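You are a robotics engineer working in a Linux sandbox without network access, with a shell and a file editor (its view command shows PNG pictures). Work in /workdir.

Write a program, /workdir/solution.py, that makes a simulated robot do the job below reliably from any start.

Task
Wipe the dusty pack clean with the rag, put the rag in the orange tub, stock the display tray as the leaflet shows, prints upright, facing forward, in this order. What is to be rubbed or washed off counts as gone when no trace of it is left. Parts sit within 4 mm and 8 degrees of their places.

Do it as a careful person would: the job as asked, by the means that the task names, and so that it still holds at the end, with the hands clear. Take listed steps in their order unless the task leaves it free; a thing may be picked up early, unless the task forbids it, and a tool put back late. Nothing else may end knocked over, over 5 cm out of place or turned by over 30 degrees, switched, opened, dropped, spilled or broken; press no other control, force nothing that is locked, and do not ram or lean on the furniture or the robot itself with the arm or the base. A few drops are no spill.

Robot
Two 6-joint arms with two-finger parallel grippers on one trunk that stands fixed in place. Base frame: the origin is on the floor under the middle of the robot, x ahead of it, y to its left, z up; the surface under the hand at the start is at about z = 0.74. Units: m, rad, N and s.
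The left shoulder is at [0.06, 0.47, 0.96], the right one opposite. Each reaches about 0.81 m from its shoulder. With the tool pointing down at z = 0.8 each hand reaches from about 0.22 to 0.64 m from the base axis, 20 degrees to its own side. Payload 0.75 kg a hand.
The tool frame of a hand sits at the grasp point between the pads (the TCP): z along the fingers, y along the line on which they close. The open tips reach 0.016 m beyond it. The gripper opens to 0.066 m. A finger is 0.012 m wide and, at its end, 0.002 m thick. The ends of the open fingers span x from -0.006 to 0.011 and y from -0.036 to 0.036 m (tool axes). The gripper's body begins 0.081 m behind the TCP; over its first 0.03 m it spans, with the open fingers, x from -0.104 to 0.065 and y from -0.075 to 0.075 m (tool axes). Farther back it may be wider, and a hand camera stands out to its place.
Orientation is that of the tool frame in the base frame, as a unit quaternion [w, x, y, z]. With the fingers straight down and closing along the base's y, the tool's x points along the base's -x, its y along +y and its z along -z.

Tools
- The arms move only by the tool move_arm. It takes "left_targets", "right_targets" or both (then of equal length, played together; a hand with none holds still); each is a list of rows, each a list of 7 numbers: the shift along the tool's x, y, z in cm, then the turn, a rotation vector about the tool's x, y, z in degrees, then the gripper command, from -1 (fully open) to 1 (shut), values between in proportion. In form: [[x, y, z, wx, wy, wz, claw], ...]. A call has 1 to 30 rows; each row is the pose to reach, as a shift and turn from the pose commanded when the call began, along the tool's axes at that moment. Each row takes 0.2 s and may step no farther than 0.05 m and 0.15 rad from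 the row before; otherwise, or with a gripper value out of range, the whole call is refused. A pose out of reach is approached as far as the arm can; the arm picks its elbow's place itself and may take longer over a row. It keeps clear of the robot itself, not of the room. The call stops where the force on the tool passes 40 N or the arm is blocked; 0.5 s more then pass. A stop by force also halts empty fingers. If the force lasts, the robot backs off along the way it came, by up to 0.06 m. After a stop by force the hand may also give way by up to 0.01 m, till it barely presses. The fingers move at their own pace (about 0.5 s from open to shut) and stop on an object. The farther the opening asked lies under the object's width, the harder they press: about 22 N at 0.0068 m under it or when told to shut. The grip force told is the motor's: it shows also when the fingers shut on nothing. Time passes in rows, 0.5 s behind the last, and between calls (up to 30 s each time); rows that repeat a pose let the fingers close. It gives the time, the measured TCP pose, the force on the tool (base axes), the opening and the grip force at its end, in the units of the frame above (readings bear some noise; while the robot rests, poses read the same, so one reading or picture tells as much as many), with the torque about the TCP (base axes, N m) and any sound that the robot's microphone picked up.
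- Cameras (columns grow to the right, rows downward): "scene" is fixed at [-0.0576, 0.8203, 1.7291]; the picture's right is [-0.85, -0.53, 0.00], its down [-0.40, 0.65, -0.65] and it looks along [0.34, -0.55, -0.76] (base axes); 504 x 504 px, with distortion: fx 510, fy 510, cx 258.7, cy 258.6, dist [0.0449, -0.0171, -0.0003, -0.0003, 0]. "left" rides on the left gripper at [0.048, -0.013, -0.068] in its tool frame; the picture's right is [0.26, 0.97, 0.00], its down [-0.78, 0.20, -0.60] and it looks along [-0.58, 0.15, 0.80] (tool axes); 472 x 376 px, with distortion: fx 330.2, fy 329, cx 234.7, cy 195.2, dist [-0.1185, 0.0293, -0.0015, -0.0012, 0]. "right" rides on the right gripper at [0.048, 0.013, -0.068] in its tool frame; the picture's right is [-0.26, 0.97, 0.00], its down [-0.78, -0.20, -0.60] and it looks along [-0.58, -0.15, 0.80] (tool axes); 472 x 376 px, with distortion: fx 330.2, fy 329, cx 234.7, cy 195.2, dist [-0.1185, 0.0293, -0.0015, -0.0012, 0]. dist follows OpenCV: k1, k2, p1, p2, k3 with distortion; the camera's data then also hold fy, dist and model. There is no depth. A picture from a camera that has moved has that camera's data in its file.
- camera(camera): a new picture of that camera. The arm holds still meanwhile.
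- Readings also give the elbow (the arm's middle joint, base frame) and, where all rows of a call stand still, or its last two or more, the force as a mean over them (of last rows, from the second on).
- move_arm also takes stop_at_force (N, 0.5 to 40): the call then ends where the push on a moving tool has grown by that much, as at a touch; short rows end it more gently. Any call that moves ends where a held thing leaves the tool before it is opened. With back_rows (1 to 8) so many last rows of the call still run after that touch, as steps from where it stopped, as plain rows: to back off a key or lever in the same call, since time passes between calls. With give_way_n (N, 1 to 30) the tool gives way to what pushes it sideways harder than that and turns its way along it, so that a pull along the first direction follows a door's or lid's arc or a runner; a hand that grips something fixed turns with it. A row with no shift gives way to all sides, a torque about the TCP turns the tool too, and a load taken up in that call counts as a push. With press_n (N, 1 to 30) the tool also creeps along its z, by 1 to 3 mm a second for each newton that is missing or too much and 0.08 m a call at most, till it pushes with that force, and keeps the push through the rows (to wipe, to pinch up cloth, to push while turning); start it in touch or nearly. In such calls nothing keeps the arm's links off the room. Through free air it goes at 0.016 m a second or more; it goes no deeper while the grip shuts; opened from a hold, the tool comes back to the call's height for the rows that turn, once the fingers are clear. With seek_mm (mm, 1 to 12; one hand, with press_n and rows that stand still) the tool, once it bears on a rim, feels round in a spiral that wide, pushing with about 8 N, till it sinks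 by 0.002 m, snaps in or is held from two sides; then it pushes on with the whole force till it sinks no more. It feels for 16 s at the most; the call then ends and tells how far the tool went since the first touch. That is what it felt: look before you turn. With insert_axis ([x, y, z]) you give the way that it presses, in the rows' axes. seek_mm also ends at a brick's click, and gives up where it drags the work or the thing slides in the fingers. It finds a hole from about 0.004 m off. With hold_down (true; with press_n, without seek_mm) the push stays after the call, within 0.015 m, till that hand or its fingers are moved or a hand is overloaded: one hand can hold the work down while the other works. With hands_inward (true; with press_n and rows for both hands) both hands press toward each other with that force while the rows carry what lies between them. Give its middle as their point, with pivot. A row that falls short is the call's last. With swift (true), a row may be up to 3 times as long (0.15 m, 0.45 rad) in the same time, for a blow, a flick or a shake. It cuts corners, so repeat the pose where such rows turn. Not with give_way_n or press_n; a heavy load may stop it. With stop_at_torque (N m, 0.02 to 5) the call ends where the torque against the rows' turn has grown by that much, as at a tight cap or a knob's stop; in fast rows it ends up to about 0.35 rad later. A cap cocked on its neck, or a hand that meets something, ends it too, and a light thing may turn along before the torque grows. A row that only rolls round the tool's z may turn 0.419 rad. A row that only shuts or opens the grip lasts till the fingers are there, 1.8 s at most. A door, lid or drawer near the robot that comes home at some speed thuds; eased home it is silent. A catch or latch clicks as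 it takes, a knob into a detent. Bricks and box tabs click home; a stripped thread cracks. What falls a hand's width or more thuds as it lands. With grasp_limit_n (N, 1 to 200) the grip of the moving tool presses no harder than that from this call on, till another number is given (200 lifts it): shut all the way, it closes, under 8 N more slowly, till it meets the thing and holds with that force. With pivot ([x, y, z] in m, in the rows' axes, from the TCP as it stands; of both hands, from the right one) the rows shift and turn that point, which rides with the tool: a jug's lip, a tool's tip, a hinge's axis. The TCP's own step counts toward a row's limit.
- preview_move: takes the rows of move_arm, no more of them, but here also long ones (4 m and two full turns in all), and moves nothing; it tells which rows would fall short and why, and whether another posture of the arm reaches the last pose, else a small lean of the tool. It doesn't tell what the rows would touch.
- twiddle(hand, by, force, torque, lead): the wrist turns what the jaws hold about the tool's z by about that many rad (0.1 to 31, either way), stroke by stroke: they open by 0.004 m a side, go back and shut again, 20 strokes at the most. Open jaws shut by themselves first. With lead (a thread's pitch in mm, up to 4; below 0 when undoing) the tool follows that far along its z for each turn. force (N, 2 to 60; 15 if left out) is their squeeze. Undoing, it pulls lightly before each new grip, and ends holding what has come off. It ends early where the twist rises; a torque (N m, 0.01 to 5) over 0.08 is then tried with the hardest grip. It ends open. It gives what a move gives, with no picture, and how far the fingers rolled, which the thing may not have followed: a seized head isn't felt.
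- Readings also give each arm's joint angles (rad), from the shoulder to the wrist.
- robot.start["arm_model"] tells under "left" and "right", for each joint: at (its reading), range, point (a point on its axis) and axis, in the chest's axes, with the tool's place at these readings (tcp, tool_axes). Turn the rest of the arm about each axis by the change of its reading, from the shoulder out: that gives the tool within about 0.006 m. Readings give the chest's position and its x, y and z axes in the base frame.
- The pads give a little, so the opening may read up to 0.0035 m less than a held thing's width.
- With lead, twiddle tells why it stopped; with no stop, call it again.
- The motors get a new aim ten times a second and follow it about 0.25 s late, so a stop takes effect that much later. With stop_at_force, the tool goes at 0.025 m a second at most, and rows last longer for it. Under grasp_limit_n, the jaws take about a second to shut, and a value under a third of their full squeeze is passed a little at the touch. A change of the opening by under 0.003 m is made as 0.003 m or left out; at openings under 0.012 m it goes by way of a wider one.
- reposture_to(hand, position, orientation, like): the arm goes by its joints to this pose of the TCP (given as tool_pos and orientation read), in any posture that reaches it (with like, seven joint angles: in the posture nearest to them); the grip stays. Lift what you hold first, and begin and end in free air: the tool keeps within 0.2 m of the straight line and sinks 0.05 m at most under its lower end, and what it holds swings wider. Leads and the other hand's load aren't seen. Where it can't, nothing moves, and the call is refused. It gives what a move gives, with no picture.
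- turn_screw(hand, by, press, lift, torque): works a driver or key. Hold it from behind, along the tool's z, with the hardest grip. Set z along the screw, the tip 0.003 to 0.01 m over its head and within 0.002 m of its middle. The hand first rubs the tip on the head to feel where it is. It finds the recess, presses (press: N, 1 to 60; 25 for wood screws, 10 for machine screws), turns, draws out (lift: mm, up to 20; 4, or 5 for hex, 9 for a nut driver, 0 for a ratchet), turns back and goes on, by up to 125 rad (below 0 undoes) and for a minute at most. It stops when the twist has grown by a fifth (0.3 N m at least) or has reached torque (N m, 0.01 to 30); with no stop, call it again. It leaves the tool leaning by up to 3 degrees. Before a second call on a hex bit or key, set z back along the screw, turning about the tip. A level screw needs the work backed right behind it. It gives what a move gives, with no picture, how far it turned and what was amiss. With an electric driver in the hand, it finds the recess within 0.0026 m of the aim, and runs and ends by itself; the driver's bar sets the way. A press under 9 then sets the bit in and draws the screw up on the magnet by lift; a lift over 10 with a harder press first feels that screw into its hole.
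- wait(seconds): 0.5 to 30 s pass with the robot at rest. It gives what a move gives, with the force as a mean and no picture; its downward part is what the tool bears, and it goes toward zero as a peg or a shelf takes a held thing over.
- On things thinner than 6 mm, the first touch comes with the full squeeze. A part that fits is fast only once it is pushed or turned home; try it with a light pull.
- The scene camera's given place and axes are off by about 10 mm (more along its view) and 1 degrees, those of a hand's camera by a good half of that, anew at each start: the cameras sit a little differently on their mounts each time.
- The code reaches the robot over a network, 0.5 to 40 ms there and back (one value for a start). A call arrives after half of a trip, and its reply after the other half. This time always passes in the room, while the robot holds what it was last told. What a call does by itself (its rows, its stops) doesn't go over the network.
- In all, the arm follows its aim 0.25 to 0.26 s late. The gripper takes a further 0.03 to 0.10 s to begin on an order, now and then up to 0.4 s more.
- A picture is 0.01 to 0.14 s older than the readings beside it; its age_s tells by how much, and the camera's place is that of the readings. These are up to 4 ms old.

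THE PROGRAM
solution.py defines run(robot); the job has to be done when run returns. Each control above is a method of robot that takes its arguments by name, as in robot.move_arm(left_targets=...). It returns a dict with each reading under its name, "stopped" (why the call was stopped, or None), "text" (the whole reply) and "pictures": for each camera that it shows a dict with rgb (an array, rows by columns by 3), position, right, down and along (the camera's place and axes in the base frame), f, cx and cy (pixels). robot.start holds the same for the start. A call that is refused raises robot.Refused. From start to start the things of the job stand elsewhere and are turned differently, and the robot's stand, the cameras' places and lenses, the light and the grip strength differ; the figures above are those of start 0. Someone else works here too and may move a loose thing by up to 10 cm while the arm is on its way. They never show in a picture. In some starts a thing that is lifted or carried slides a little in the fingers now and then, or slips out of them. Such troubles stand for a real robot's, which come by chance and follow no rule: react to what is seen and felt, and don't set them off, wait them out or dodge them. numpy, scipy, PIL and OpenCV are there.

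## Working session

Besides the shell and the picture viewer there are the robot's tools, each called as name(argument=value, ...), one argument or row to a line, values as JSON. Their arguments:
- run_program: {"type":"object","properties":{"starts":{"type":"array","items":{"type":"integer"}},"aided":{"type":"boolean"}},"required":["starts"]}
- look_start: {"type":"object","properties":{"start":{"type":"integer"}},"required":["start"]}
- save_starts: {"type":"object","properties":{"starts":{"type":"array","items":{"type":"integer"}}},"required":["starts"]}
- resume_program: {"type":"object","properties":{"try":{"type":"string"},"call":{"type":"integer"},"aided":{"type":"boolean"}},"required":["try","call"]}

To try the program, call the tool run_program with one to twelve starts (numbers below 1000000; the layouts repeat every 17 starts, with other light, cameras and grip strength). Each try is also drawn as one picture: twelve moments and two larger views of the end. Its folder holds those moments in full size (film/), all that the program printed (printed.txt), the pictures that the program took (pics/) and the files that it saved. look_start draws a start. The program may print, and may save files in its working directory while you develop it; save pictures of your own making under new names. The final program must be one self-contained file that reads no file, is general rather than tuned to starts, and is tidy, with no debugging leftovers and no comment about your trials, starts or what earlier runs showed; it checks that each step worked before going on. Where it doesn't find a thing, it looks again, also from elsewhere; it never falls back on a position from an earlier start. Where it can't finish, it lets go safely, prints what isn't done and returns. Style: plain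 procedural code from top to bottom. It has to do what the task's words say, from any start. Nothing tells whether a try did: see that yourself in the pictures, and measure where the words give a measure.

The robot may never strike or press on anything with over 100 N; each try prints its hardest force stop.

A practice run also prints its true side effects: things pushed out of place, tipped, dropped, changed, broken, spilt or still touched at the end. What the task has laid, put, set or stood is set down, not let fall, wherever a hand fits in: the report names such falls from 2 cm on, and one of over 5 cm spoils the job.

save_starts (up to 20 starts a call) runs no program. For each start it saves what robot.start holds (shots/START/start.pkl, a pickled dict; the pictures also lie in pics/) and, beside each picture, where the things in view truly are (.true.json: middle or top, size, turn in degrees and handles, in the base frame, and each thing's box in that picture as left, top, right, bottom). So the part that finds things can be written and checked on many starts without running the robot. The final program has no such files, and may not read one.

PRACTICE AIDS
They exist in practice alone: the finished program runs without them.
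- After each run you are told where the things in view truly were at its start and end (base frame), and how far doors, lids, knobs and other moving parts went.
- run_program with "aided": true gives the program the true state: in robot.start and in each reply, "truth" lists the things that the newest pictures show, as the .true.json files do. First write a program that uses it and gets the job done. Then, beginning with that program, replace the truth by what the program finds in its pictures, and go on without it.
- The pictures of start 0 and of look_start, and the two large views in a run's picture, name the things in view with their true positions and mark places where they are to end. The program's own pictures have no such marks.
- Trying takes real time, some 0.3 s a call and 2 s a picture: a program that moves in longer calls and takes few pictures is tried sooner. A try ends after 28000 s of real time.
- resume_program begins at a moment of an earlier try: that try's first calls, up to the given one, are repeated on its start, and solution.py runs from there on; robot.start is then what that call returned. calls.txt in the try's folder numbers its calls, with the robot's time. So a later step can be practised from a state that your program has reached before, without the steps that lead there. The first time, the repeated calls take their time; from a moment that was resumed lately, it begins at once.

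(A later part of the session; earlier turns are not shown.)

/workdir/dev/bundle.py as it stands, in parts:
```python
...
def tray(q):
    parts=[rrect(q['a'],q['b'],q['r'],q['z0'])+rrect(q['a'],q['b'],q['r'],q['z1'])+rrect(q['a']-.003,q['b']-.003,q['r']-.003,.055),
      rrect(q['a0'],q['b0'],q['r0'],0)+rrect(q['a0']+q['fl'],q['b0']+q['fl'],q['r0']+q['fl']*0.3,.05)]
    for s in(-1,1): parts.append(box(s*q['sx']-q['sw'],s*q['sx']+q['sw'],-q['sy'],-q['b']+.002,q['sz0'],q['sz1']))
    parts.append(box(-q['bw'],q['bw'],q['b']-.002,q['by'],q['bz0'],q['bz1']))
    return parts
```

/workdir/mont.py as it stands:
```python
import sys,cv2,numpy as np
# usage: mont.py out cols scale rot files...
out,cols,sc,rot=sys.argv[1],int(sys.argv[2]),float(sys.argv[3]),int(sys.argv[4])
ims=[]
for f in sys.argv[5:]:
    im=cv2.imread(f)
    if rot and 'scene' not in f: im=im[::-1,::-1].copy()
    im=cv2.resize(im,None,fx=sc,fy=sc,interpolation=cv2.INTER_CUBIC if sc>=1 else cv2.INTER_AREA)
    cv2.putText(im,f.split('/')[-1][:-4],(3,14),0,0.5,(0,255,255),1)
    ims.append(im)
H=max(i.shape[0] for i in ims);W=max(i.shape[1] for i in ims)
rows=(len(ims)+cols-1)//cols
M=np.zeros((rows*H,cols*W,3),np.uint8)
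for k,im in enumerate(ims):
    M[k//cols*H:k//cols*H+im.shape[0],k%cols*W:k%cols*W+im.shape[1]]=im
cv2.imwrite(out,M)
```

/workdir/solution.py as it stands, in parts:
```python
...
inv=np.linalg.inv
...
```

```bash
mkdir -p /workdir/src && cd /workdir/src && cat > s1_geom.py <<'E'
"""Wipe the dusty pack, put the rag in the tub and stock the display tray.

The left arm wipes and takes the packs out of their carton. The right arm sets the
racks, takes each pack over in mid-air, and plugs in the sign and the tickets.
One Kalman filter holds the errors of both arms and of the cameras together with the
poses of all things; every picture corrects it by the outlines and prints it shows.

A thing's own frame has x to its right, y to its back and z up. Units: m, rad, N, s.
"""
from types import SimpleNamespace

import cv2
import numpy as np
from numpy.linalg import inv, norm
from scipy.spatial import ConvexHull

S = SimpleNamespace()
TABLE = 0.74
DEG = np.pi / 180
SIDE = {"left": 1, "right": -1}
OTHER = {"left": "right", "right": "left"}


class Trouble(Exception):
    """A step did not work."""


# ---------------------------------------------------------------- geometry

def turn(w):
    return cv2.Rodrigues(np.array(w, float))[0]


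def turn_of(R):
    return cv2.Rodrigues(np.ascontiguousarray(R[:3, :3]))[0].ravel()


def pose(p=(0, 0, 0), R=None):
    M = np.eye(4)
    M[:3, 3] = p
    if R is not None:
        M[:3, :3] = R[:3, :3]
    return M


def shift(x=0.0, y=0.0, z=0.0):
    return pose((x, y, z))


def rx(a):
    return pose(R=turn((a, 0, 0)))


def ry(a):
    return pose(R=turn((0, a, 0)))


def rz(a):
    return pose(R=turn((0, 0, a)))


def nudge(d):
    return pose(d[:3], turn(d[3:]))


def nudge_of(M):
    return np.r_[M[:3, 3], turn_of(M)]


def apply(M, X):
    return np.asarray(X, float) @ M[:3, :3].T + M[:3, 3]


def adjoint(M):
    R, (x, y, z) = M[:3, :3], M[:3, 3]
    A = np.zeros((6, 6))
    A[:3, :3] = A[3:, 3:] = R
    A[:3, 3:] = np.array([[0, -z, y], [z, 0, -x], [-y, x, 0]]) @ R
    return A


def wrap(a):
    return (a + np.pi) % (2 * np.pi) - np.pi


def unit(v):
    return v / (norm(v, axis=-1, keepdims=True) + 1e-12)


def ramp(v, low, high):
    return np.clip((v - low) / (high - low), 0, 1).astype(np.float32)


def on_table(x, y, yaw):
    return shift(x, y, TABLE) @ rz(yaw)


def yaw_of(M):
    return np.arctan2(M[1, 0], M[0, 0])


def between(A, B, share):
    """The pose that share of the way from A to B."""
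    return A @ nudge(share * nudge_of(inv(A) @ B))


def from_quaternion(q):
    v = np.array(q[1:], float)
    return turn(unit(v) * 2 * np.arctan2(norm(v), q[0]))


def to_quaternion(M):
    R = M[:3, :3]
    skew = np.array([R[2, 1] - R[1, 2], R[0, 2] - R[2, 0], R[1, 0] - R[0, 1]])
    K = np.block([[np.trace(R), skew], [skew[:, None], R + R.T - np.trace(R) * np.eye(3)]])
    return np.linalg.eigh(K)[1][:, -1].tolist()


# ---------------------------------------------------------------- the arms' kinematics

SHOULDER = {hand: np.array([0.06, 0.47 * side, 0.96]) for hand, side in SIDE.items()}
UPPER_ARM, FOREARM, HAND = np.array([0.0595, 0, 0.3]), 0.3, 0.1998
LOWEST = np.array([-3.05, -1.81, 0.035, -3.05, -1.83, -3.05])
HIGHEST = np.array([3.05, 1.22, 3.1, 3.05, 2.19, 3.05])
DOWN = np.diag([-1.0, 1, -1, 1])


def chain(hand, q):
    """The tool's pose, and a point on each joint's axis with its direction."""
    links = {2: UPPER_ARM, 4: np.array([0, 0, FOREARM])}
    p, R, points, axes = SHOULDER[hand], np.eye(3), [], []
    for k in range(6):
        if k in links:
            p = p + R @ links[k]
        axis = np.array((0, 0, -SIDE[hand]) if k in (0, 3, 5) else (0, 1, 0), float)
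        points.append(p)
        axes.append(R @ axis)
        R = R @ turn(axis * q[k])
    return pose(p + HAND * R[:, 2], R), np.array(points), np.array(axes)


def solve(hand, M, near=None):
    """Joint angles for a tool pose, elbow up; None where the wrist is too far."""
    w = M[:3, 3] - HAND * M[:3, 2] - SHOULDER[hand]
    upper, kink = norm(UPPER_ARM), np.arctan2(UPPER_ARM[0], UPPER_ARM[2])
    c = (w @ w - upper ** 2 - FOREARM ** 2) / (2 * upper * FOREARM)
    if abs(c) > 1:
        return None
    bend, heading, s = np.arccos(c), np.arctan2(w[1], w[0]), -SIDE[hand]
    lift = (np.arctan2(np.hypot(w[0], w[1]), w[2]) - kink
            - np.arctan2(FOREARM * np.sin(bend), upper + FOREARM * c))
    W = (turn((0, 0, heading)) @ turn((0, lift + bend + kink, 0))).T @ M[:3, :3]
    q = np.array([s * heading, lift, bend + kink, s * np.arctan2(W[1, 2], W[0, 2]),
                  np.arccos(np.clip(W[2, 2], -1, 1)), s * np.arctan2(W[2, 1], -W[2, 0])])
    flipped = np.r_[q[:3], wrap(q[3] + np.pi), -q[4], wrap(q[5] + np.pi)]
    if near is not None and abs(flipped - near).sum() < abs(q - near).sum():
        return flipped
    return q


def gravity_torques(hand, q):
    """What the weight of the links puts on each joint, N m."""
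    M, points, axes = chain(hand, q)
    masses = ((0.8, (points[1] + points[2]) / 2, 2), (0.9, (points[2] + points[4]) / 2, 3),
              (0.75, apply(M, (-0.01, 0, -0.125)), 6))
    torques = np.zeros(6)
    for mass, centre, joints in masses:
        d = centre - points[:joints]
        torques[:joints] -= 9.81 * mass * (d[:, 1] * axes[:joints, 0] - d[:, 0] * axes[:joints, 1])
    return torques

E
cat > ../tmp/e4.py <<'E'
import pickle
def run(robot):
    rng=np.random.default_rng(int(robot.start['left_tool_pos'][0]*1e4));log=[];r=robot.start
    def rd(r,h): return solve(h,pose(r[h+'_tool_pos'],from_quaternion(r[h+'_orientation'])))
    cmd={}
    for h in SIDE:
        M=shift(0.35,0.3*SIDE[h],1.0)@DOWN;q=solve(h,M)
        r=robot.reposture_to(hand=h,position=M[:3,3].tolist(),orientation=to_quaternion(M),like=np.insert(q,2,0).tolist());cmd[h]=q
    def go(goal,n):
        rows={}
        for h in SIDE:
            A=inv(chain(h,cmd[h])[0]);rows[h+'_targets']=[]
            for k in range(1,n+1):
                d=nudge_of(A@chain(h,cmd[h]+(goal[h]-cmd[h])*k/n)[0]);rows[h+'_targets'].append([*(d[:3]*100).tolist(),*(d[3:]/DEG).tolist(),-1])
        r=robot.move_arm(**rows)
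        log.append(({h:(cmd[h],goal[h],rd(r,h),r[h+'_force']) for h in SIDE},n,r['stopped'],r['t'],r['text']));cmd.update(goal)
    try:
        for it in range(14):
            goal={}
            for h,s in SIDE.items():
                while True:
                    M=shift(rng.uniform(.25,.6),s*rng.uniform(.15,.6),rng.uniform(.97,1.05))@rx(-s*rng.uniform(0,.7))@ry(rng.uniform(-.6,.26))@rz(rng.uniform(-1.6,1.6))@DOWN
                    q=solve(h,M)
                    if q is not None and q[2]>0.5 and .3<q[4]<2.1 and abs(q[5])<2.8 and abs(q[3])<1.5: break
                goal[h]=q
            n=int(max(max(abs(goal[h]-cmd[h])@[.7,.7,.5,.2,.2,0]/.045,abs(goal[h]-cmd[h]).sum()/.14) for h in SIDE))+1
            while n>30: go({h:(cmd[h]+goal[h])/2 for h in SIDE},min(30,n//2+1));n=n//2+1
            go(goal,n)
            for k in range(3):
                d={h:rng.choice([-1,1],6)*np.array([.02,.04,.03,.02,.02,.02]) for h in SIDE}
                go({h:cmd[h]+d[h] for h in SIDE},[2,5,2][k])
                go({h:cmd[h]+d[h]*.1 for h in SIDE},1)
    finally: pickle.dump(log,open('log.pkl','wb'))
E
cat s1_geom.py ../tmp/e4.py > ../solution.py; cd ..; python - <<'E'
from solution import *
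for k in range(5):
    q=np.random.uniform(-1,1,6)+[0,0,1.3,0,1.2,0];M=chain('left',q)[0];print(abs(solve('left',M,q)-q).max(),abs(from_quaternion(to_quaternion(M))-M[:3,:3]).max(),gravity_torques('left',q))
E
```

```text
1.3322676295501878e-15 3.1216279561263605e-12 [ 0.          3.88328257  3.06564008 -0.25494937  0.16739814  0.04152233]
6.661338147750939e-16 2.792349684810347e-12 [0.00000000e+00 3.47321092e+00 3.03059240e+00 3.61484638e-02
 1.66088705e-01 6.66926814e-04]
1.3322676295501878e-15 1.695310558602614e-12 [ 0.          0.50468335  1.26684959 -0.0088852   0.42655433 -0.03215655]
9.992007221626409e-16 6.3277993955779266e-12 [0.         1.9815766  3.65489548 0.0486135  0.53630931 0.06220986]
6.661338147750939e-16 3.0808003717575083e-12 [ 0.          8.22951941  3.37563332  0.18890745  0.12172143 -0.03498311]
```

run_program(
  starts=[0,5,7],
)

```text
start 0: the program ran to its end; ended at 193 s after 109 calls; force stops 0; side effects: none; picture: runs/007_start0/film.png
truly, at the start (base frame, m): dusty pack middle [0.465, 0.126, 0.804], turned -88.0 degrees; display tray middle [0.436, -0.083, 0.767], turned -83.0 degrees; purple rack middle [0.475, -0.573, 0.767], turned -155.0 degrees; new sweet cracker pack middle [0.497, 0.227, 0.804], turned -88.0 degrees; new sweet cracker pack middle [0.533, 0.228, 0.804], turned -88.0 degrees; new sweet cracker pack middle [0.573, 0.13, 0.804], turned -88.0 degrees; purple price ticket middle [0.318, -0.274, 0.785], turned -104.0 degrees; blue rack middle [0.49, -0.313, 0.767], turned -105.0 degrees; new salted cracker pack middle [0.461, 0.226, 0.804], turned -88.0 degrees; new salted cracker pack middle [0.501, 0.127, 0.804], turned -88.0 degrees; new salted cracker pack middle [0.537, 0.128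, 0.804], turned -88.0 degrees; new salted cracker pack middle [0.569, 0.23, 0.804], turned -88.0 degrees; blue price ticket middle [0.299, -0.351, 0.785], turned -104.0 degrees; red sign middle [0.274, -0.459, 0.83], turned -104.0 degrees; teal tray middle [0.402, 0.78, 0.757], turned -90.0 degrees; ticket block middle [0.294, -0.371, 0.757], turned -104.0 degrees
truly, at the end (base frame, m): rag middle [0.282, 0.112, 0.752], its own corners [[0.368, 0.166, 0.747], [0.309, 0.109, 0.743], [0.225, 0.022, 0.743], [0.238, 0.169, 0.743]], 50% lying open; dusty pack middle [0.465, 0.126, 0.804], turned -88.0 degrees; display tray middle [0.436, -0.083, 0.767], turned -83.0 degrees; purple rack middle [0.475, -0.573, 0.767], turned -155.0 degrees; new sweet cracker pack middle [0.497, 0.227, 0.804], turned -88.0 degrees; new sweet cracker pack middle [0.533, 0.228, 0.804], turned -88.0 degrees; new sweet cracker pack middle [0.573, 0.13, 0.804], turned -88.0 degrees; purple price ticket middle [0.318, -0.274, 0.785], turned -104.0 degrees; blue rack middle [0.49, -0.313, 0.767], turned -105.0 degrees; new salted cracker pack middle [0.461, 0.226, 0.804], turned -88.0 degrees; new salted cracker pack middle [0.501, 0.127, 0.804], turned -88.0 degrees; new salted cracker pack middle [0.537, 0.128, 0.804], turned -88.0 degrees; new salted cracker pack middle [0.569, 0.23, 0.804], turned -88.0 degrees; blue price ticket middle [0.299, -0.351, 0.785], turned -104.0 degrees; red sign middle [0.274, -0.459, 0.83], turned -104.0 degrees; ticket block middle [0.294, -0.371, 0.757], turned -104.0 degrees

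start 5: the program ran to its end; ended at 173 s after 105 calls; force stops 0; side effects: none; picture: runs/007_start5/film.png
truly, at the start (base frame, m): rag middle [0.382, 0.212, 0.752], its own corners [[0.468, 0.266, 0.747], [0.409, 0.209, 0.743], [0.325, 0.122, 0.743], [0.338, 0.269, 0.743]], 50% lying open; dusty pack middle [0.551, 0.223, 0.804], turned -90.0 degrees; tub top [0.402, 0.399, 0.744], turned -99.0 degrees; display tray middle [0.517, 0.011, 0.767], turned -82.0 degrees; purple rack middle [0.593, -0.416, 0.767], turned 168.0 degrees; new sweet cracker pack middle [0.588, 0.322, 0.804], turned -90.0 degrees; new sweet cracker pack middle [0.624, 0.322, 0.804], turned -90.0 degrees; new sweet cracker pack middle [0.659, 0.222, 0.804], turned -90.0 degrees; purple price ticket middle [0.354, -0.227, 0.785], turned -78.0 degrees; blue rack middle [0.604, -0.222, 0.767], turned -98.0 degrees; new salted cracker pack middle [0.552, 0.323, 0.804], turned -90.0 degrees; new salted cracker pack middle [0.587, 0.222, 0.804], turned -90.0 degrees; new salted cracker pack middle [0.623, 0.222, 0.804], turned -90.0 degrees; new salted cracker pack middle [0.66, 0.322, 0.804], turned -90.0 degrees; blue price ticket middle [0.371, -0.305, 0.785], turned -78.0 degrees; red sign middle [0.397, -0.412, 0.83], turned -78.0 degrees
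truly, at the end (base frame, m): rag middle [0.382, 0.212, 0.752], its own corners [[0.468, 0.266, 0.747], [0.409, 0.209, 0.743], [0.325, 0.122, 0.743], [0.338, 0.269, 0.743]], 50% lying open; dusty pack middle [0.551, 0.223, 0.804], turned -90.0 degrees; tub top [0.402, 0.399, 0.744], turned -99.0 degrees; display tray middle [0.517, 0.011, 0.767], turned -82.0 degrees; purple rack middle [0.593, -0.416, 0.767], turned 168.0 degrees; new sweet cracker pack middle [0.588, 0.322, 0.804], turned -90.0 degrees; new sweet cracker pack middle [0.624, 0.322, 0.804], turned -90.0 degrees; new sweet cracker pack middle [0.659, 0.222, 0.804], turned -90.0 degrees; purple price ticket middle [0.354, -0.227, 0.785], turned -78.0 degrees; blue rack middle [0.604, -0.222, 0.767], turned -98.0 degrees; new salted cracker pack middle [0.552, 0.323, 0.804], turned -90.0 degrees; new salted cracker pack middle [0.587, 0.222, 0.804], turned -90.0 degrees; new salted cracker pack middle [0.623, 0.222, 0.804], turned -90.0 degrees; new salted cracker pack middle [0.66, 0.322, 0.804], turned -90.0 degrees; blue price ticket middle [0.371, -0.305, 0.785], turned -78.0 degrees; red sign middle [0.397, -0.412, 0.83], turned -78.0 degrees

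start 7: the program ran to its end; ended at 197 s after 110 calls; force stops 0; side effects: none; picture: runs/007_start7/film.png
truly, at the start (base frame, m): rag middle [0.382, 0.112, 0.752], its own corners [[0.468, 0.166, 0.747], [0.409, 0.109, 0.743], [0.325, 0.022, 0.743], [0.338, 0.169, 0.743]], 50% lying open; dusty pack middle [0.562, 0.153, 0.804], turned -96.0 degrees; tub top [0.409, 0.274, 0.744], turned -90.0 degrees; display tray middle [0.47, -0.111, 0.767], turned -90.0 degrees; purple rack middle [0.628, -0.508, 0.767], turned -103.0 degrees; new sweet cracker pack middle [0.608, 0.249, 0.804], turned -96.0 degrees; new sweet cracker pack middle [0.644, 0.245, 0.804], turned -96.0 degrees; new sweet cracker pack middle [0.669, 0.142, 0.804], turned -96.0 degrees; purple price ticket middle [0.397, -0.287, 0.785], turned -90.0 degrees; blue rack middle [0.553, -0.356, 0.767], turned -100.0 degrees; new salted cracker pack middle [0.572, 0.252, 0.804], turned -96.0 degrees; new salted cracker pack middle [0.598, 0.149, 0.804], turned -96.0 degrees; new salted cracker pack middle [0.634, 0.146, 0.804], turned -96.0 degrees; new salted cracker pack middle [0.68, 0.242, 0.804], turned -96.0 degrees; blue price ticket middle [0.397, -0.367, 0.785], turned -90.0 degrees; red sign middle [0.399, -0.477, 0.83], turned -90.0 degrees
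truly, at the end (base frame, m): rag middle [0.382, 0.112, 0.752], its own corners [[0.468, 0.166, 0.747], [0.409, 0.109, 0.743], [0.325, 0.022, 0.743], [0.338, 0.169, 0.743]], 50% lying open; dusty pack middle [0.562, 0.153, 0.804], turned -96.0 degrees; tub top [0.409, 0.274, 0.744], turned -90.0 degrees; display tray middle [0.47, -0.111, 0.767], turned -90.0 degrees; purple rack middle [0.628, -0.508, 0.767], turned -103.0 degrees; new sweet cracker pack middle [0.608, 0.249, 0.804], turned -96.0 degrees; new sweet cracker pack middle [0.644, 0.245, 0.804], turned -96.0 degrees; new sweet cracker pack middle [0.669, 0.142, 0.804], turned -96.0 degrees; purple price ticket middle [0.397, -0.287, 0.785], turned -90.0 degrees; blue rack middle [0.553, -0.356, 0.767], turned -100.0 degrees; new salted cracker pack middle [0.572, 0.252, 0.804], turned -96.0 degrees; new salted cracker pack middle [0.598, 0.149, 0.804], turned -96.0 degrees; new salted cracker pack middle [0.634, 0.146, 0.804], turned -96.0 degrees; new salted cracker pack middle [0.68, 0.242, 0.804], turned -96.0 degrees; blue price ticket middle [0.397, -0.367, 0.785], turned -90.0 degrees; red sign middle [0.399, -0.477, 0.83], turned -90.0 degrees
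```

```bash
cd /workdir; cat > tmp/u3.py <<'E'
import sys,pickle;sys.path.insert(0,'src')
from s1_geom import *
np.set_printoptions(precision=1,suppress=True,linewidth=170)
for st in (0,5,7):
  L=pickle.load(open(f'runs/007_start{st}/log.pkl','rb'))
  print([ (i,l[2]) for i,l in enumerate(L) if l[2]])
  for h in SIDE:
    c0=np.array([l[0][h][0] for l in L]);c1=np.array([l[0][h][1] for l in L]);q=np.array([l[0][h][2] for l in L]);n=np.array([l[1] for l in L])
    G=np.array([gravity_torques(h,x) for x in q]);s=np.sign(c1-c0);out=[]
    for j in range(6):
        k=(abs(c1-c0)[:,j]>0.05)|(n==1)|(n==5)|(n==2);y=(q-c1)[:,j]*1000
        A=np.c_[np.ones(len(y)),G[:,j],s[:,j],s[:,j]*abs(G[:,j])] if j in(1,2) else np.c_[np.ones(len(y)),G[:,j],s[:,j]]
        c=np.linalg.lstsq(A[k],y[k],rcond=None)[0];e=y-A@c
        print(st,h,j,c,'res',e[k].std().round(1),'by kind',np.array([[(e*s[:,j])[m].mean(),e[m].std()] for m in(n==1,n==2,n==5,n>5)]).ravel())
E
python tmp/u3.py
```

```text
[]
0 left 0 [-0.5  0.  -4.7] res 2.9 by kind [ 0.1  2.9  0.4  3.1 -0.6  3.  -0.4  2.5]
0 left 1 [ 2.1  2.4 -4.6 -1. ] res 3.1 by kind [ 0.   3.3 -0.5  3.3  0.3  1.8  1.1  4.4]
0 left 2 [ 13.7  -1.3 -13.3   1.4] res 3.7 by kind [ 0.6  4.3 -0.9  3.8  1.   2.9 -0.4  2.7]
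0 left 3 [-0.8 11.5 -3.2] res 3.8 by kind [ 0.4  4.5 -0.5  3.   0.4  4.3 -0.   2.6]
0 left 4 [ 0.7 11.7 -1.5] res 3.9 by kind [ 0.5  4.5 -1.2  3.8  0.7  3.3  0.1  3.2]
0 left 5 [-0.6 42.4 -5. ] res 5.2 by kind [ 1.7  5.9  0.   4.4 -1.5  4.7 -2.3  4.8]
0 right 0 [-0.7  0.  -4.6] res 3.9 by kind [ 0.4  4.  -0.1  4.6  0.7  2.  -1.4  3.5]
0 right 1 [ 1.5  2.7 -4.2 -1.2] res 2.8 by kind [-0.2  2.4 -0.3  3.4  1.2  2.8  0.2  2.5]
0 right 2 [16.4 -1.9 -0.5 -2.2] res 3.6 by kind [ 0.7  3.6 -0.7  3.   0.3  3.8 -0.4  4. ]
0 right 3 [ 0.9 21.9 -2.8] res 3.5 by kind [ 0.1  4.1  0.   2.8 -0.   2.6  0.7  4.5]
0 right 4 [ 0.1 10.4 -1.7] res 3.8 by kind [ 0.1  3.9 -0.3  3.8 -0.7  3.6  0.3  3.6]
0 right 5 [ -0.3 -24.6  -5.7] res 6.2 by kind [ 1.4  6.5  1.3  6.7 -0.3  2.3 -3.9  6.2]
[]
5 left 0 [-0.2  0.  -4.4] res 1.4 by kind [-0.   1.4  0.1  1.  -0.5  1.2  0.2  1.8]
5 left 1 [-0.2  2.9 -3.1 -1.5] res 2.2 by kind [ 0.   2.2  0.   2.2 -0.7  2.3  0.4  1.9]
5 left 2 [ 7.6  0.7  3.7 -3.2] res 3.8 by kind [ 0.7  3.8 -0.6  4.   0.5  3.8 -1.1  3.3]
5 left 3 [-0.1 17.4 -2.5] res 2.5 by kind [ 0.3  2.6 -0.3  1.9  0.4  2.6 -0.4  3.1]
5 left 4 [-0.2  9.1 -2. ] res 3.5 by kind [ 0.8  3.6 -0.   3.5  0.1  3.1 -1.9  3. ]
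5 left 5 [-0.9 52.  -5.5] res 2.8 by kind [ 0.2  2.9  0.2  2.9  0.4  2.3 -1.   2.9]
5 right 0 [ 0.3  0.  -6.5] res 2.0 by kind [ 0.1  1.8 -0.3  2.3  0.4  1.8  0.1  1.9]
5 right 1 [ 3.4  1.9 -2.5 -1.4] res 2.4 by kind [ 0.   2.3 -0.7  2.5  1.3  2.   0.3  2.1]
5 right 2 [ 15.8  -1.1 -10.2   0.7] res 3.4 by kind [ 0.5  3.3 -0.2  3.4 -0.   4.1 -0.8  2.8]
5 right 3 [-1.2 12.8 -2.3] res 2.3 by kind [ 0.1  2.2 -0.1  2.7 -0.2  1.8  0.2  2.3]
5 right 4 [-1.8 13.  -1.3] res 3.6 by kind [ 0.9  4.1 -0.3  3.1 -0.9  2.8 -0.7  2.9]
5 right 5 [ 0.8  8.4 -5.3] res 3.6 by kind [ 0.9  3.4 -1.   3.3  1.5  3.9 -1.7  3.6]
[]
7 left 0 [-0.4  0.  -6.2] res 2.6 by kind [ 0.2  2.4 -0.3  3.   0.2  2.2 -0.1  2.5]
7 left 1 [ 2.8  2.4 -2.7 -1.4] res 2.4 by kind [ 0.   2.3 -0.2  2.6 -0.1  1.8  0.9  4. ]
7 left 2 [ 1.5  2.3 -8.2  0. ] res 3.7 by kind [ 0.5  3.6 -0.1  4.  -0.7  1.9 -0.4  3.7]
7 left 3 [-0.9 15.2 -1.9] res 4.8 by kind [-0.2  5.  -0.   4.7  2.2  5.   0.   3.9]
7 left 4 [ 0.5 12.6 -2. ] res 3.5 by kind [ 0.3  3.9  0.6  3.4  0.1  2.8 -1.2  2.7]
7 left 5 [ 0.2  5.9 -5.6] res 4.7 by kind [ 0.   4.8  0.   5.2  0.9  4.1 -0.6  4.3]
7 right 0 [-0.8  0.  -6.4] res 2.1 by kind [-0.1  2.1 -0.1  2.3  0.2  2.3  0.3  1.8]
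7 right 1 [ 0.3  2.7 -3.8 -1.2] res 2.9 by kind [ 0.2  3.3 -0.4  3.1  0.3  2.1  0.   2.4]
7 right 2 [-26.6  10.2 -12.4   1.2] res 4.5 by kind [ 1.1  5.  -0.8  4.9  0.3  3.7 -1.1  3. ]
7 right 3 [ 0.7 15.8 -3.3] res 2.1 by kind [0.1 2.  0.3 2.1 0.3 1.7 0.  2.4]
7 right 4 [ 1.8  0.3 -2.9] res 3.2 by kind [-0.2  3.2 -0.2  3.5 -0.9  2.8  1.1  3. ]
7 right 5 [-0.2  5.8 -5.8] res 2.7 by kind [ 0.7  2.9 -0.5  2.3  0.1  2.2 -0.   3.5]
```

```bash
cd /workdir; cat > tmp/u3.py <<'E'
import sys,pickle;sys.path.insert(0,'src')
from s1_geom import *
np.set_printoptions(precision=1,suppress=True,linewidth=170)
st=0;h='right'
L=pickle.load(open(f'runs/007_start{st}/log.pkl','rb'))
c0=np.array([l[0][h][0] for l in L]);c1=np.array([l[0][h][1] for l in L]);q=np.array([l[0][h][2] for l in L]);n=np.array([l[1] for l in L])
G=np.array([gravity_torques(h,x) for x in q]);s=np.sign(c1-c0)
E=(q-c1)*1000-G*[0,2.7,3,14,11,0]+s*([5,3.5,2,2.5,2,5.5]+abs(G)*[0,1.3,1.5,0,0,0])
for i in list(range(0,30))+list(range(90,108)):
    d=inv(chain(h,c1[i])[0])@chain(h,c1[i]+E[i]/1000)[0]
    print(i,n[i],s[i].astype(int),E[i],nudge_of(d)*1000)
E
python tmp/u3.py
```

```text
0 18 [-1 -1  1  1 -1 -1] [ 1.1  1.1 -1.6 -0.7 -3.4  6.5] [-1.  -0.5 -0.1  2.7 -2.5  5.1]
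1 18 [-1 -1  1  1 -1 -1] [-2.5  1.2 -2.6  0.3 -0.4  1.1] [ 0.3 -1.1 -0.7  2.9 -0.   2.9]
2 2 [1 1 1 1 1 1] [11.2 -8.9 -2.6 -4.   5.5 19.7] [-2.7  1.6 -1.2 -1.1  3.5  3.2]
3 1 [1 1 1 1 1 1] [10.  -5.1 -2.  -1.5  2.6 15.5] [-2.4  0.9 -0.4 -1.1  1.7  2.9]
4 5 [-1  1  1 -1  1  1] [ 1.4 -1.9 -3.6 -1.1  4.1  0.3] [-0.8 -0.  -1.1  0.1  0.6 -3.7]
5 1 [-1  1  1 -1  1  1] [ 2.7 -1.7 -2.5 -2.2  4.6  0.3] [-0.6  0.5 -0.6 -2.4  1.8 -4.6]
6 2 [-1 -1 -1 -1 -1  1] [ 6.6 -3.8 -1.2 -3.   3.2 10. ] [-1.2  1.  -0.4 -1.9  2.9  1. ]
7 1 [-1 -1 -1 -1 -1  1] [ 3.1  0.3 -3.  -2.8  4.5  8.6] [-0.5  0.4 -0.4 -3.7  2.2  3.8]
8 21 [ 1  1 -1 -1 -1  1] [-2.4 -0.2  3.2  0.5  2.5 -3. ] [ 1.5 -0.8  0.5 -0.6  4.6  0.4]
9 21 [ 1  1 -1 -1 -1  1] [ 2.1 -3.3  5.3 -2.1 -0.8 -0.3] [ 0.9 -1.3 -0.2  1.7 -0.5 -3.3]
10 2 [ 1  1  1  1 -1 -1] [ 0.3  0.1  0.2  2.7 -3.7 -2.2] [ 0.3  0.7  0.1 -3.8  1.1 -0.6]
11 1 [ 1  1  1  1 -1 -1] [-0.7  0.9 -3.2  0.2 -0.2  1.5] [-0.4  1.1 -0.4 -2.6 -0.5  1.9]
12 5 [ 1 -1  1 -1 -1 -1] [-2.   1.3 -3.1 -0.7  2.7 -6.6] [-1.   0.4 -0.2  0.9 -0.9 -5.6]
13 1 [ 1 -1  1 -1 -1 -1] [-4.7  2.5 -3.9  1.5  5.5 -5.3] [-1.9 -0.1 -0.   3.3  0.3 -0.3]
14 2 [ 1  1 -1 -1  1 -1] [ 0.1  1.   1.1  0.2 -1.9 -3.3] [-0.  -0.3  0.7  0.2 -0.  -3. ]
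15 1 [ 1  1 -1 -1  1 -1] [ 1.7  2.6 -4.5 -8.3  6.4  2.3] [-0.3 -0.2  0.2  6.2 -3.6 -5. ]
16 23 [-1 -1  1  1 -1 -1] [ -0.5   5.9 -11.2  -1.8   3.8   5.9] [-1.1  2.8 -0.4 -1.  -0.4  3. ]
17 2 [-1 -1  1  1  1 -1] [-0.1  5.  -6.3  1.5  1.3  0.7] [-0.5  1.8  0.2 -1.1  1.2  1.2]
18 1 [-1 -1  1  1  1 -1] [ 1.7  3.5 -8.  -1.8  3.3  3.4] [-0.   2.1 -0.4 -0.2  0.8 -1. ]
19 5 [-1  1  1 -1 -1  1] [-0.   4.3 -2.3 -4.4 -2.5 -0.4] [-1.3  0.2  0.8  2.3 -3.4 -2.5]
20 1 [-1  1  1 -1 -1  1] [ 2.1  0.3 -0.6 -6.4 -4.6  4.4] [-0.7  0.3  0.1  0.1 -5.6 -1.7]
21 2 [ 1 -1  1  1 -1 -1] [ 1.3  4.1 -5.  -0.2 -0.5  5.2] [-0.3  1.5  0.3 -0.7  0.   3.7]
22 1 [ 1 -1  1  1 -1 -1] [-0.7  5.2 -5.  -0.6 -1.   5.6] [-1.1  1.3  0.4 -0.3 -1.3  5.8]
23 20 [ 1 -1 -1 -1  1 -1] [-0.4  0.5 -1.8 -2.1  4.2  4. ] [ 0.3 -0.3 -0.4  1.6  3.1  3.3]
24 2 [-1 -1 -1  1 -1 -1] [ 2.3 -1.8  0.8 -2.7  1.3  5.6] [ 0.7  0.3 -0.1  1.6  1.5  2.3]
25 1 [-1 -1 -1  1 -1 -1] [-2.3 -0.8 -3.4  3.   4.   0.1] [-0.4  0.4 -1.3 -2.6 -1.2  1.7]
26 5 [ 1  1 -1  1  1 -1] [ 0.5  4.8  0.9 -0.5 -3.8 -0.4] [-0.5 -0.7  1.7  0.7  1.9  1.1]
27 1 [ 1  1 -1  1  1 -1] [ 4.8  2.3  1.8 -3.1 -4.9  3.8] [-0.1  0.2  1.6  2.1  1.1  0. ]
28 2 [-1  1  1 -1 -1 -1] [ 5.8  2.  -9.1 -5.4  1.5  9.4] [-2.   1.2 -1.3  3.7 -2.4  0. ]
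29 1 [-1  1  1 -1 -1 -1] [ 1.3  6.4 -9.9 -2.5  1.6  5.1] [-2.5  0.  -0.6  1.9 -0.9  2. ]
90 2 [-1  1 -1  1 -1 -1] [-3.6  3.5  0.5  1.2  1.9 -3. ] [ 0.4 -0.9  0.8 -2.9  4.2  1.6]
91 1 [-1  1 -1  1 -1 -1] [-1.   5.  -1.3 -0.3  1.4 -2.9] [-0.2 -0.7  0.8 -1.4  4.6 -1. ]
92 27 [ 1  1  1  1 -1  1] [ -7.6   4.1   1.5  16.6  -2.7 -16. ] [-1.6  0.   1.2  0.7  3.1  5.4]
93 2 [-1  1  1 -1 -1 -1] [ 1.4  3.5  1.4  1.1 -6.5 -5.2] [ 0.1 -0.2  1.3 -1.4  0.1 -4.8]
94 1 [-1  1  1 -1 -1 -1] [ -1.6   1.4   4.5   9.5  -9.  -15.4] [-0.3 -0.3  1.  -3.7  2.4 -5.1]
95 5 [ 1  1 -1  1 -1 -1] [-0.5  4.6 -1.9  4.   0.5 -1.7] [ 0.  -0.1  1.2  2.9  1.   2.7]
96 1 [ 1  1 -1  1 -1 -1] [ 1.2  3.4 -0.5  1.3 -2.1 -0.7] [ 0.3 -0.2  1.1  1.   0.5 -0.1]
97 2 [ 1 -1 -1 -1 -1 -1] [ 4.2  6.   4.6  0.4 -5.4 -4.6] [ 0.6 -2.8  2.7  5.9  0.3 -6.4]
98 1 [ 1 -1 -1 -1 -1 -1] [ 7.1  4.2  2.8 -9.7 -7.9  2.1] [  1.2  -1.3   1.9   0.6  -1.8 -11.4]
99 18 [-1 -1  1  1  1 -1] [ 0.   2.3 -1.1 -2.3 -2.4  5.5] [-0.6  0.3  0.6 -0.4 -2.1  3.8]
100 18 [-1 -1  1  1  1 -1] [ 6.3  1.1 -0.8 -9.5 -2.5 14.9] [ 0.8 -0.   0.7  3.5 -1.4  3.2]
101 2 [-1  1 -1 -1 -1 -1] [-5.5  2.7 -3.1  3.1 10.  -4.5] [-0.5 -0.7 -0.1  4.3  5.2  1.8]
102 1 [-1  1 -1 -1 -1 -1] [-5.6  1.5 -1.3 -1.8 -2.1 -6.7] [-2.5 -0.2 -0.2 -0.  -6.  -3.9]
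103 5 [-1  1  1  1 -1  1] [-4.3  2.4 -4.8  1.4  8.6 -2.2] [-0.7  0.3 -0.4  2.5  3.6  1.4]
104 1 [-1  1  1  1 -1  1] [-2.4 -2.3 -1.2 -1.3  3.  -2.4] [-0.5  0.3 -1.  -0.6 -1.  -2.8]
105 2 [ 1 -1 -1  1  1  1] [-4.4 10.  -8.9 -1.1  6.5  6.3] [-2.   0.6  1.2  5.5  1.8  9. ]
106 1 [ 1 -1 -1  1  1  1] [-1.8  4.4 -6.5 -4.1  5.3 11.1] [-1.   0.7  0.1  3.5  0.4  8.4]Traceback (most recent call last):
  File "/workdir/tmp/u3.py", line 10, in <module>
    d=inv(chain(h,c1[i])[0])@chain(h,c1[i]+E[i]/1000)[0]
                  ~~^^^
IndexError: index 107 is out of bounds for axis 0 with size 107
```

```bash
cd /workdir; tail -13 runs/005_start1/printed.txt; sed -n '/repost/,$p' runs/005_start1/printed.txt | sed -n 2,24p
```

```text
67 go right [ 0.4  -0.09  0.83] err [-0.8 -6.4 -8.6] [-1.1  0.9 -0. ] F [-3.5, -3.5, 0.3] op 0.066 0.1 None 65.6
68 go right [ 0.4  -0.09  0.83] err [-0.8 -6.2 -8.6] [-1.1  0.9 -0. ] F [-2.8, -3.0, -0.2] op 0.066 0.0 None 67.1
70 go right [ 0.4  -0.09  0.83] err [-0.9 -6.  -9.4] [-1.1  1.   0. ] F [-2.5, -3.1, 0.9] op 0.053 0.0 None 68.6
72 go right [ 0.4  -0.09  0.83] err [ -0.1  -5.2 -11.2] [-0.8  0.7 -0. ] F [1.6, 1.3, -0.7] op 0.0401 0.0 None 70.3
74 go right [ 0.4  -0.09  0.83] err [ -0.6  -5.5 -11. ] [-1.   0.9 -0. ] F [-0.4, -0.5, 0.4] op 0.0259 0.0 None 72.1
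76 go right [ 0.4  -0.09  0.83] err [ -1.5  -5.8 -10.4] [-1.1  1.   0. ] F [-1.3, -1.7, -0.4] op 0.0161 0.0 None 73.8
78 go right [ 0.4  -0.09  0.83] err [ -1.  -5. -11.] [-1.   0.8 -0. ] F [0.7, 0.9, -0.4] op 0.006 0.0 None 75.5
80 go right [ 0.4  -0.09  0.83] err [ -1.4  -5.6 -10.7] [-1.1  1.   0. ] F [-1.6, -2.0, 0.5] op 0.0 25.1 None 77.2
82 go left [0.3  0.27 0.83] err [ 0.6  2.2 -1.9] [ 0.1  0.2 -0.2] F [0.3, 1.1, 1.0] op 0.066 0.1 None 80.4
83 go left [0.3  0.27 0.83] err [ 0.3  2.3 -2.1] [ 0.1  0.2 -0.2] F [0.8, 0.7, 1.6] op 0.066 0.1 None 81.9
85 go left [0.3  0.27 0.83] err [-0.6  2.9 -2.9] [ 0.4  0.5 -0.2] F [-0.2, 1.3, 0.6] op 0.0401 0.0 None 83.6
87 go left [0.3  0.27 0.83] err [-0.9  2.9 -3. ] [ 0.5  0.5 -0.3] F [-0.3, 0.5, -0.5] op 0.0161 0.1 None 85.3
89 go left [0.3  0.27 0.83] err [-1.1  2.7 -3.1] [ 0.4  0.5 -0.1] F [-0.2, 0.5, 0.2] op 0.0 24.6 None 87.1
 2.400000000000002 [ 0.8933  7.6398  0.3651 -2.9577  5.6884  7.1668]
[ 30.  30. -30.  30.  30.  30.] [27.9 35.2 -8.6 24.  24.7 20.2] [-3.1, 1.5, -0.1] 24.3
[ 20.  20. -20.  20.  20.  20.] [ 26.2  36.9 -11.6  15.1  20.6  20.8] [1.2, -0.5, 0.8] 25.0
[ 10.  10. -10.  10.  10.  10.] [16.9 35.7 -9.   4.7 11.4 20. ] [2.3, -0.2, 0.3] 25.8
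[ 5.  5. -5.  5.  5.  5.] [ 9.5 35.7 -4.2  5.3  9.4 11.2] [3.3, -0.3, 0.4] 26.5
[0. 0. 0. 0. 0. 0.] [ 4.5 30.6  3.2 -3.   0.6  4.1] [4.0, -1.5, -0.5] 27.2
[-5. -5.  5. -5. -5. -5.] [-3.  27.8  5.4 -4.  -1.6 -4.8] [3.4, -1.2, -0.6] 27.9
[-10. -10.  10. -10. -10. -10.] [ -7.2  23.2  10.5 -10.7  -8.  -10.9] [3.5, -0.9, 0.2] 28.6
[-15. -15.  15. -15. -15. -15.] [-11.7  20.2  12.4 -14.2  -8.2 -12.6] [3.0, -0.7, 1.1] 29.3
[-20. -20.  20. -20. -20. -20.] [-12.9  12.4  19.6 -21.1 -14.6 -15.4] [2.3, -0.7, 0.0] 30.0
[-30. -30.  30. -30. -30. -30.] [-25.2   2.3  28.8 -31.5 -23.5 -21.2] [3.4, -0.9, 0.3] 30.8
[-20. -20.  20. -20. -20. -20.] [-21.3  -0.7  34.5 -28.5 -27.2 -20.8] [0.6, -0.2, -0.5] 31.5
[-10. -10.  10. -10. -10. -10.] [-12.1   0.3  27.4 -16.  -14.1 -15.5] [-2.8, -0.1, -0.5] 32.2
[-5. -5.  5. -5. -5. -5.] [ -7.   -0.2  26.3 -14.4 -10.3 -10. ] [-3.0, 1.0, -0.5] 32.9
[0. 0. 0. 0. 0. 0.] [ -2.7   5.5  19.2 -11.1  -5.1  -5.6] [-1.9, 1.6, 0.3] 33.6
[ 5.  5. -5.  5.  5.  5.] [-0.5 10.3 16.8  2.3 -2.5  0.9] [-2.7, 0.6, -0.7] 34.3
[ 10.  10. -10.  10.  10.  10.] [ 6.6 14.3 12.7  4.6  2.4  5.2] [-3.7, 1.5, -0.3] 35.1
[ 15.  15. -15.  15.  15.  15.] [11.2 19.6  8.   9.9  7.3  6. ] [-4.0, 0.9, 0.0] 35.9
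[ 20.  20. -20.  20.  20.  20.] [16.5 26.5 -4.1 11.  20.9 15.7] [-3.5, 0.7, -0.6] 36.6
wait [17.  27.3 -5.6 10.9 21.5 16.5]
wait [16.6 29.2 -8.3 12.5 24.  13.4]
repost 0.6999999999999957 [ 2.415  27.5881 -0.2563  1.714   3.4252  4.9456]
 1.7000000000000028 [ 3.4882 21.8852 -2.3223  2.1904  5.1013  2.4889]
```

```bash
cd /workdir; ls runs/004_start1/pics | grep right.png | tr '\n' ' '; python mont.py tmp/b.png 4 1.0 1 $(ls runs/004_start1/pics/*_right.png | tail -12)
```

```text
000_right.png 003_right.png 006_right.png 008_right.png 010_right.png 013_right.png 015_right.png 018_right.png 020_right.png 022_right.png 025_right.png 027_right.png 030_right.png 032_right.png 034_right.png 037_right.png 040_right.png 043_right.png 045_right.png 047_right.png 050_right.png 052_right.png 055_right.png 057_right.png 059_right.png 062_right.png 064_right.png 067_right.png 070_right.png 073_right.png 075_right.png 078_right.png 080_right.png 083_right.png 085_right.png 087_right.png 090_right.png 092_right.png 095_right.png 097_right.png 099_right.png 102_right.png 104_right.png 
```

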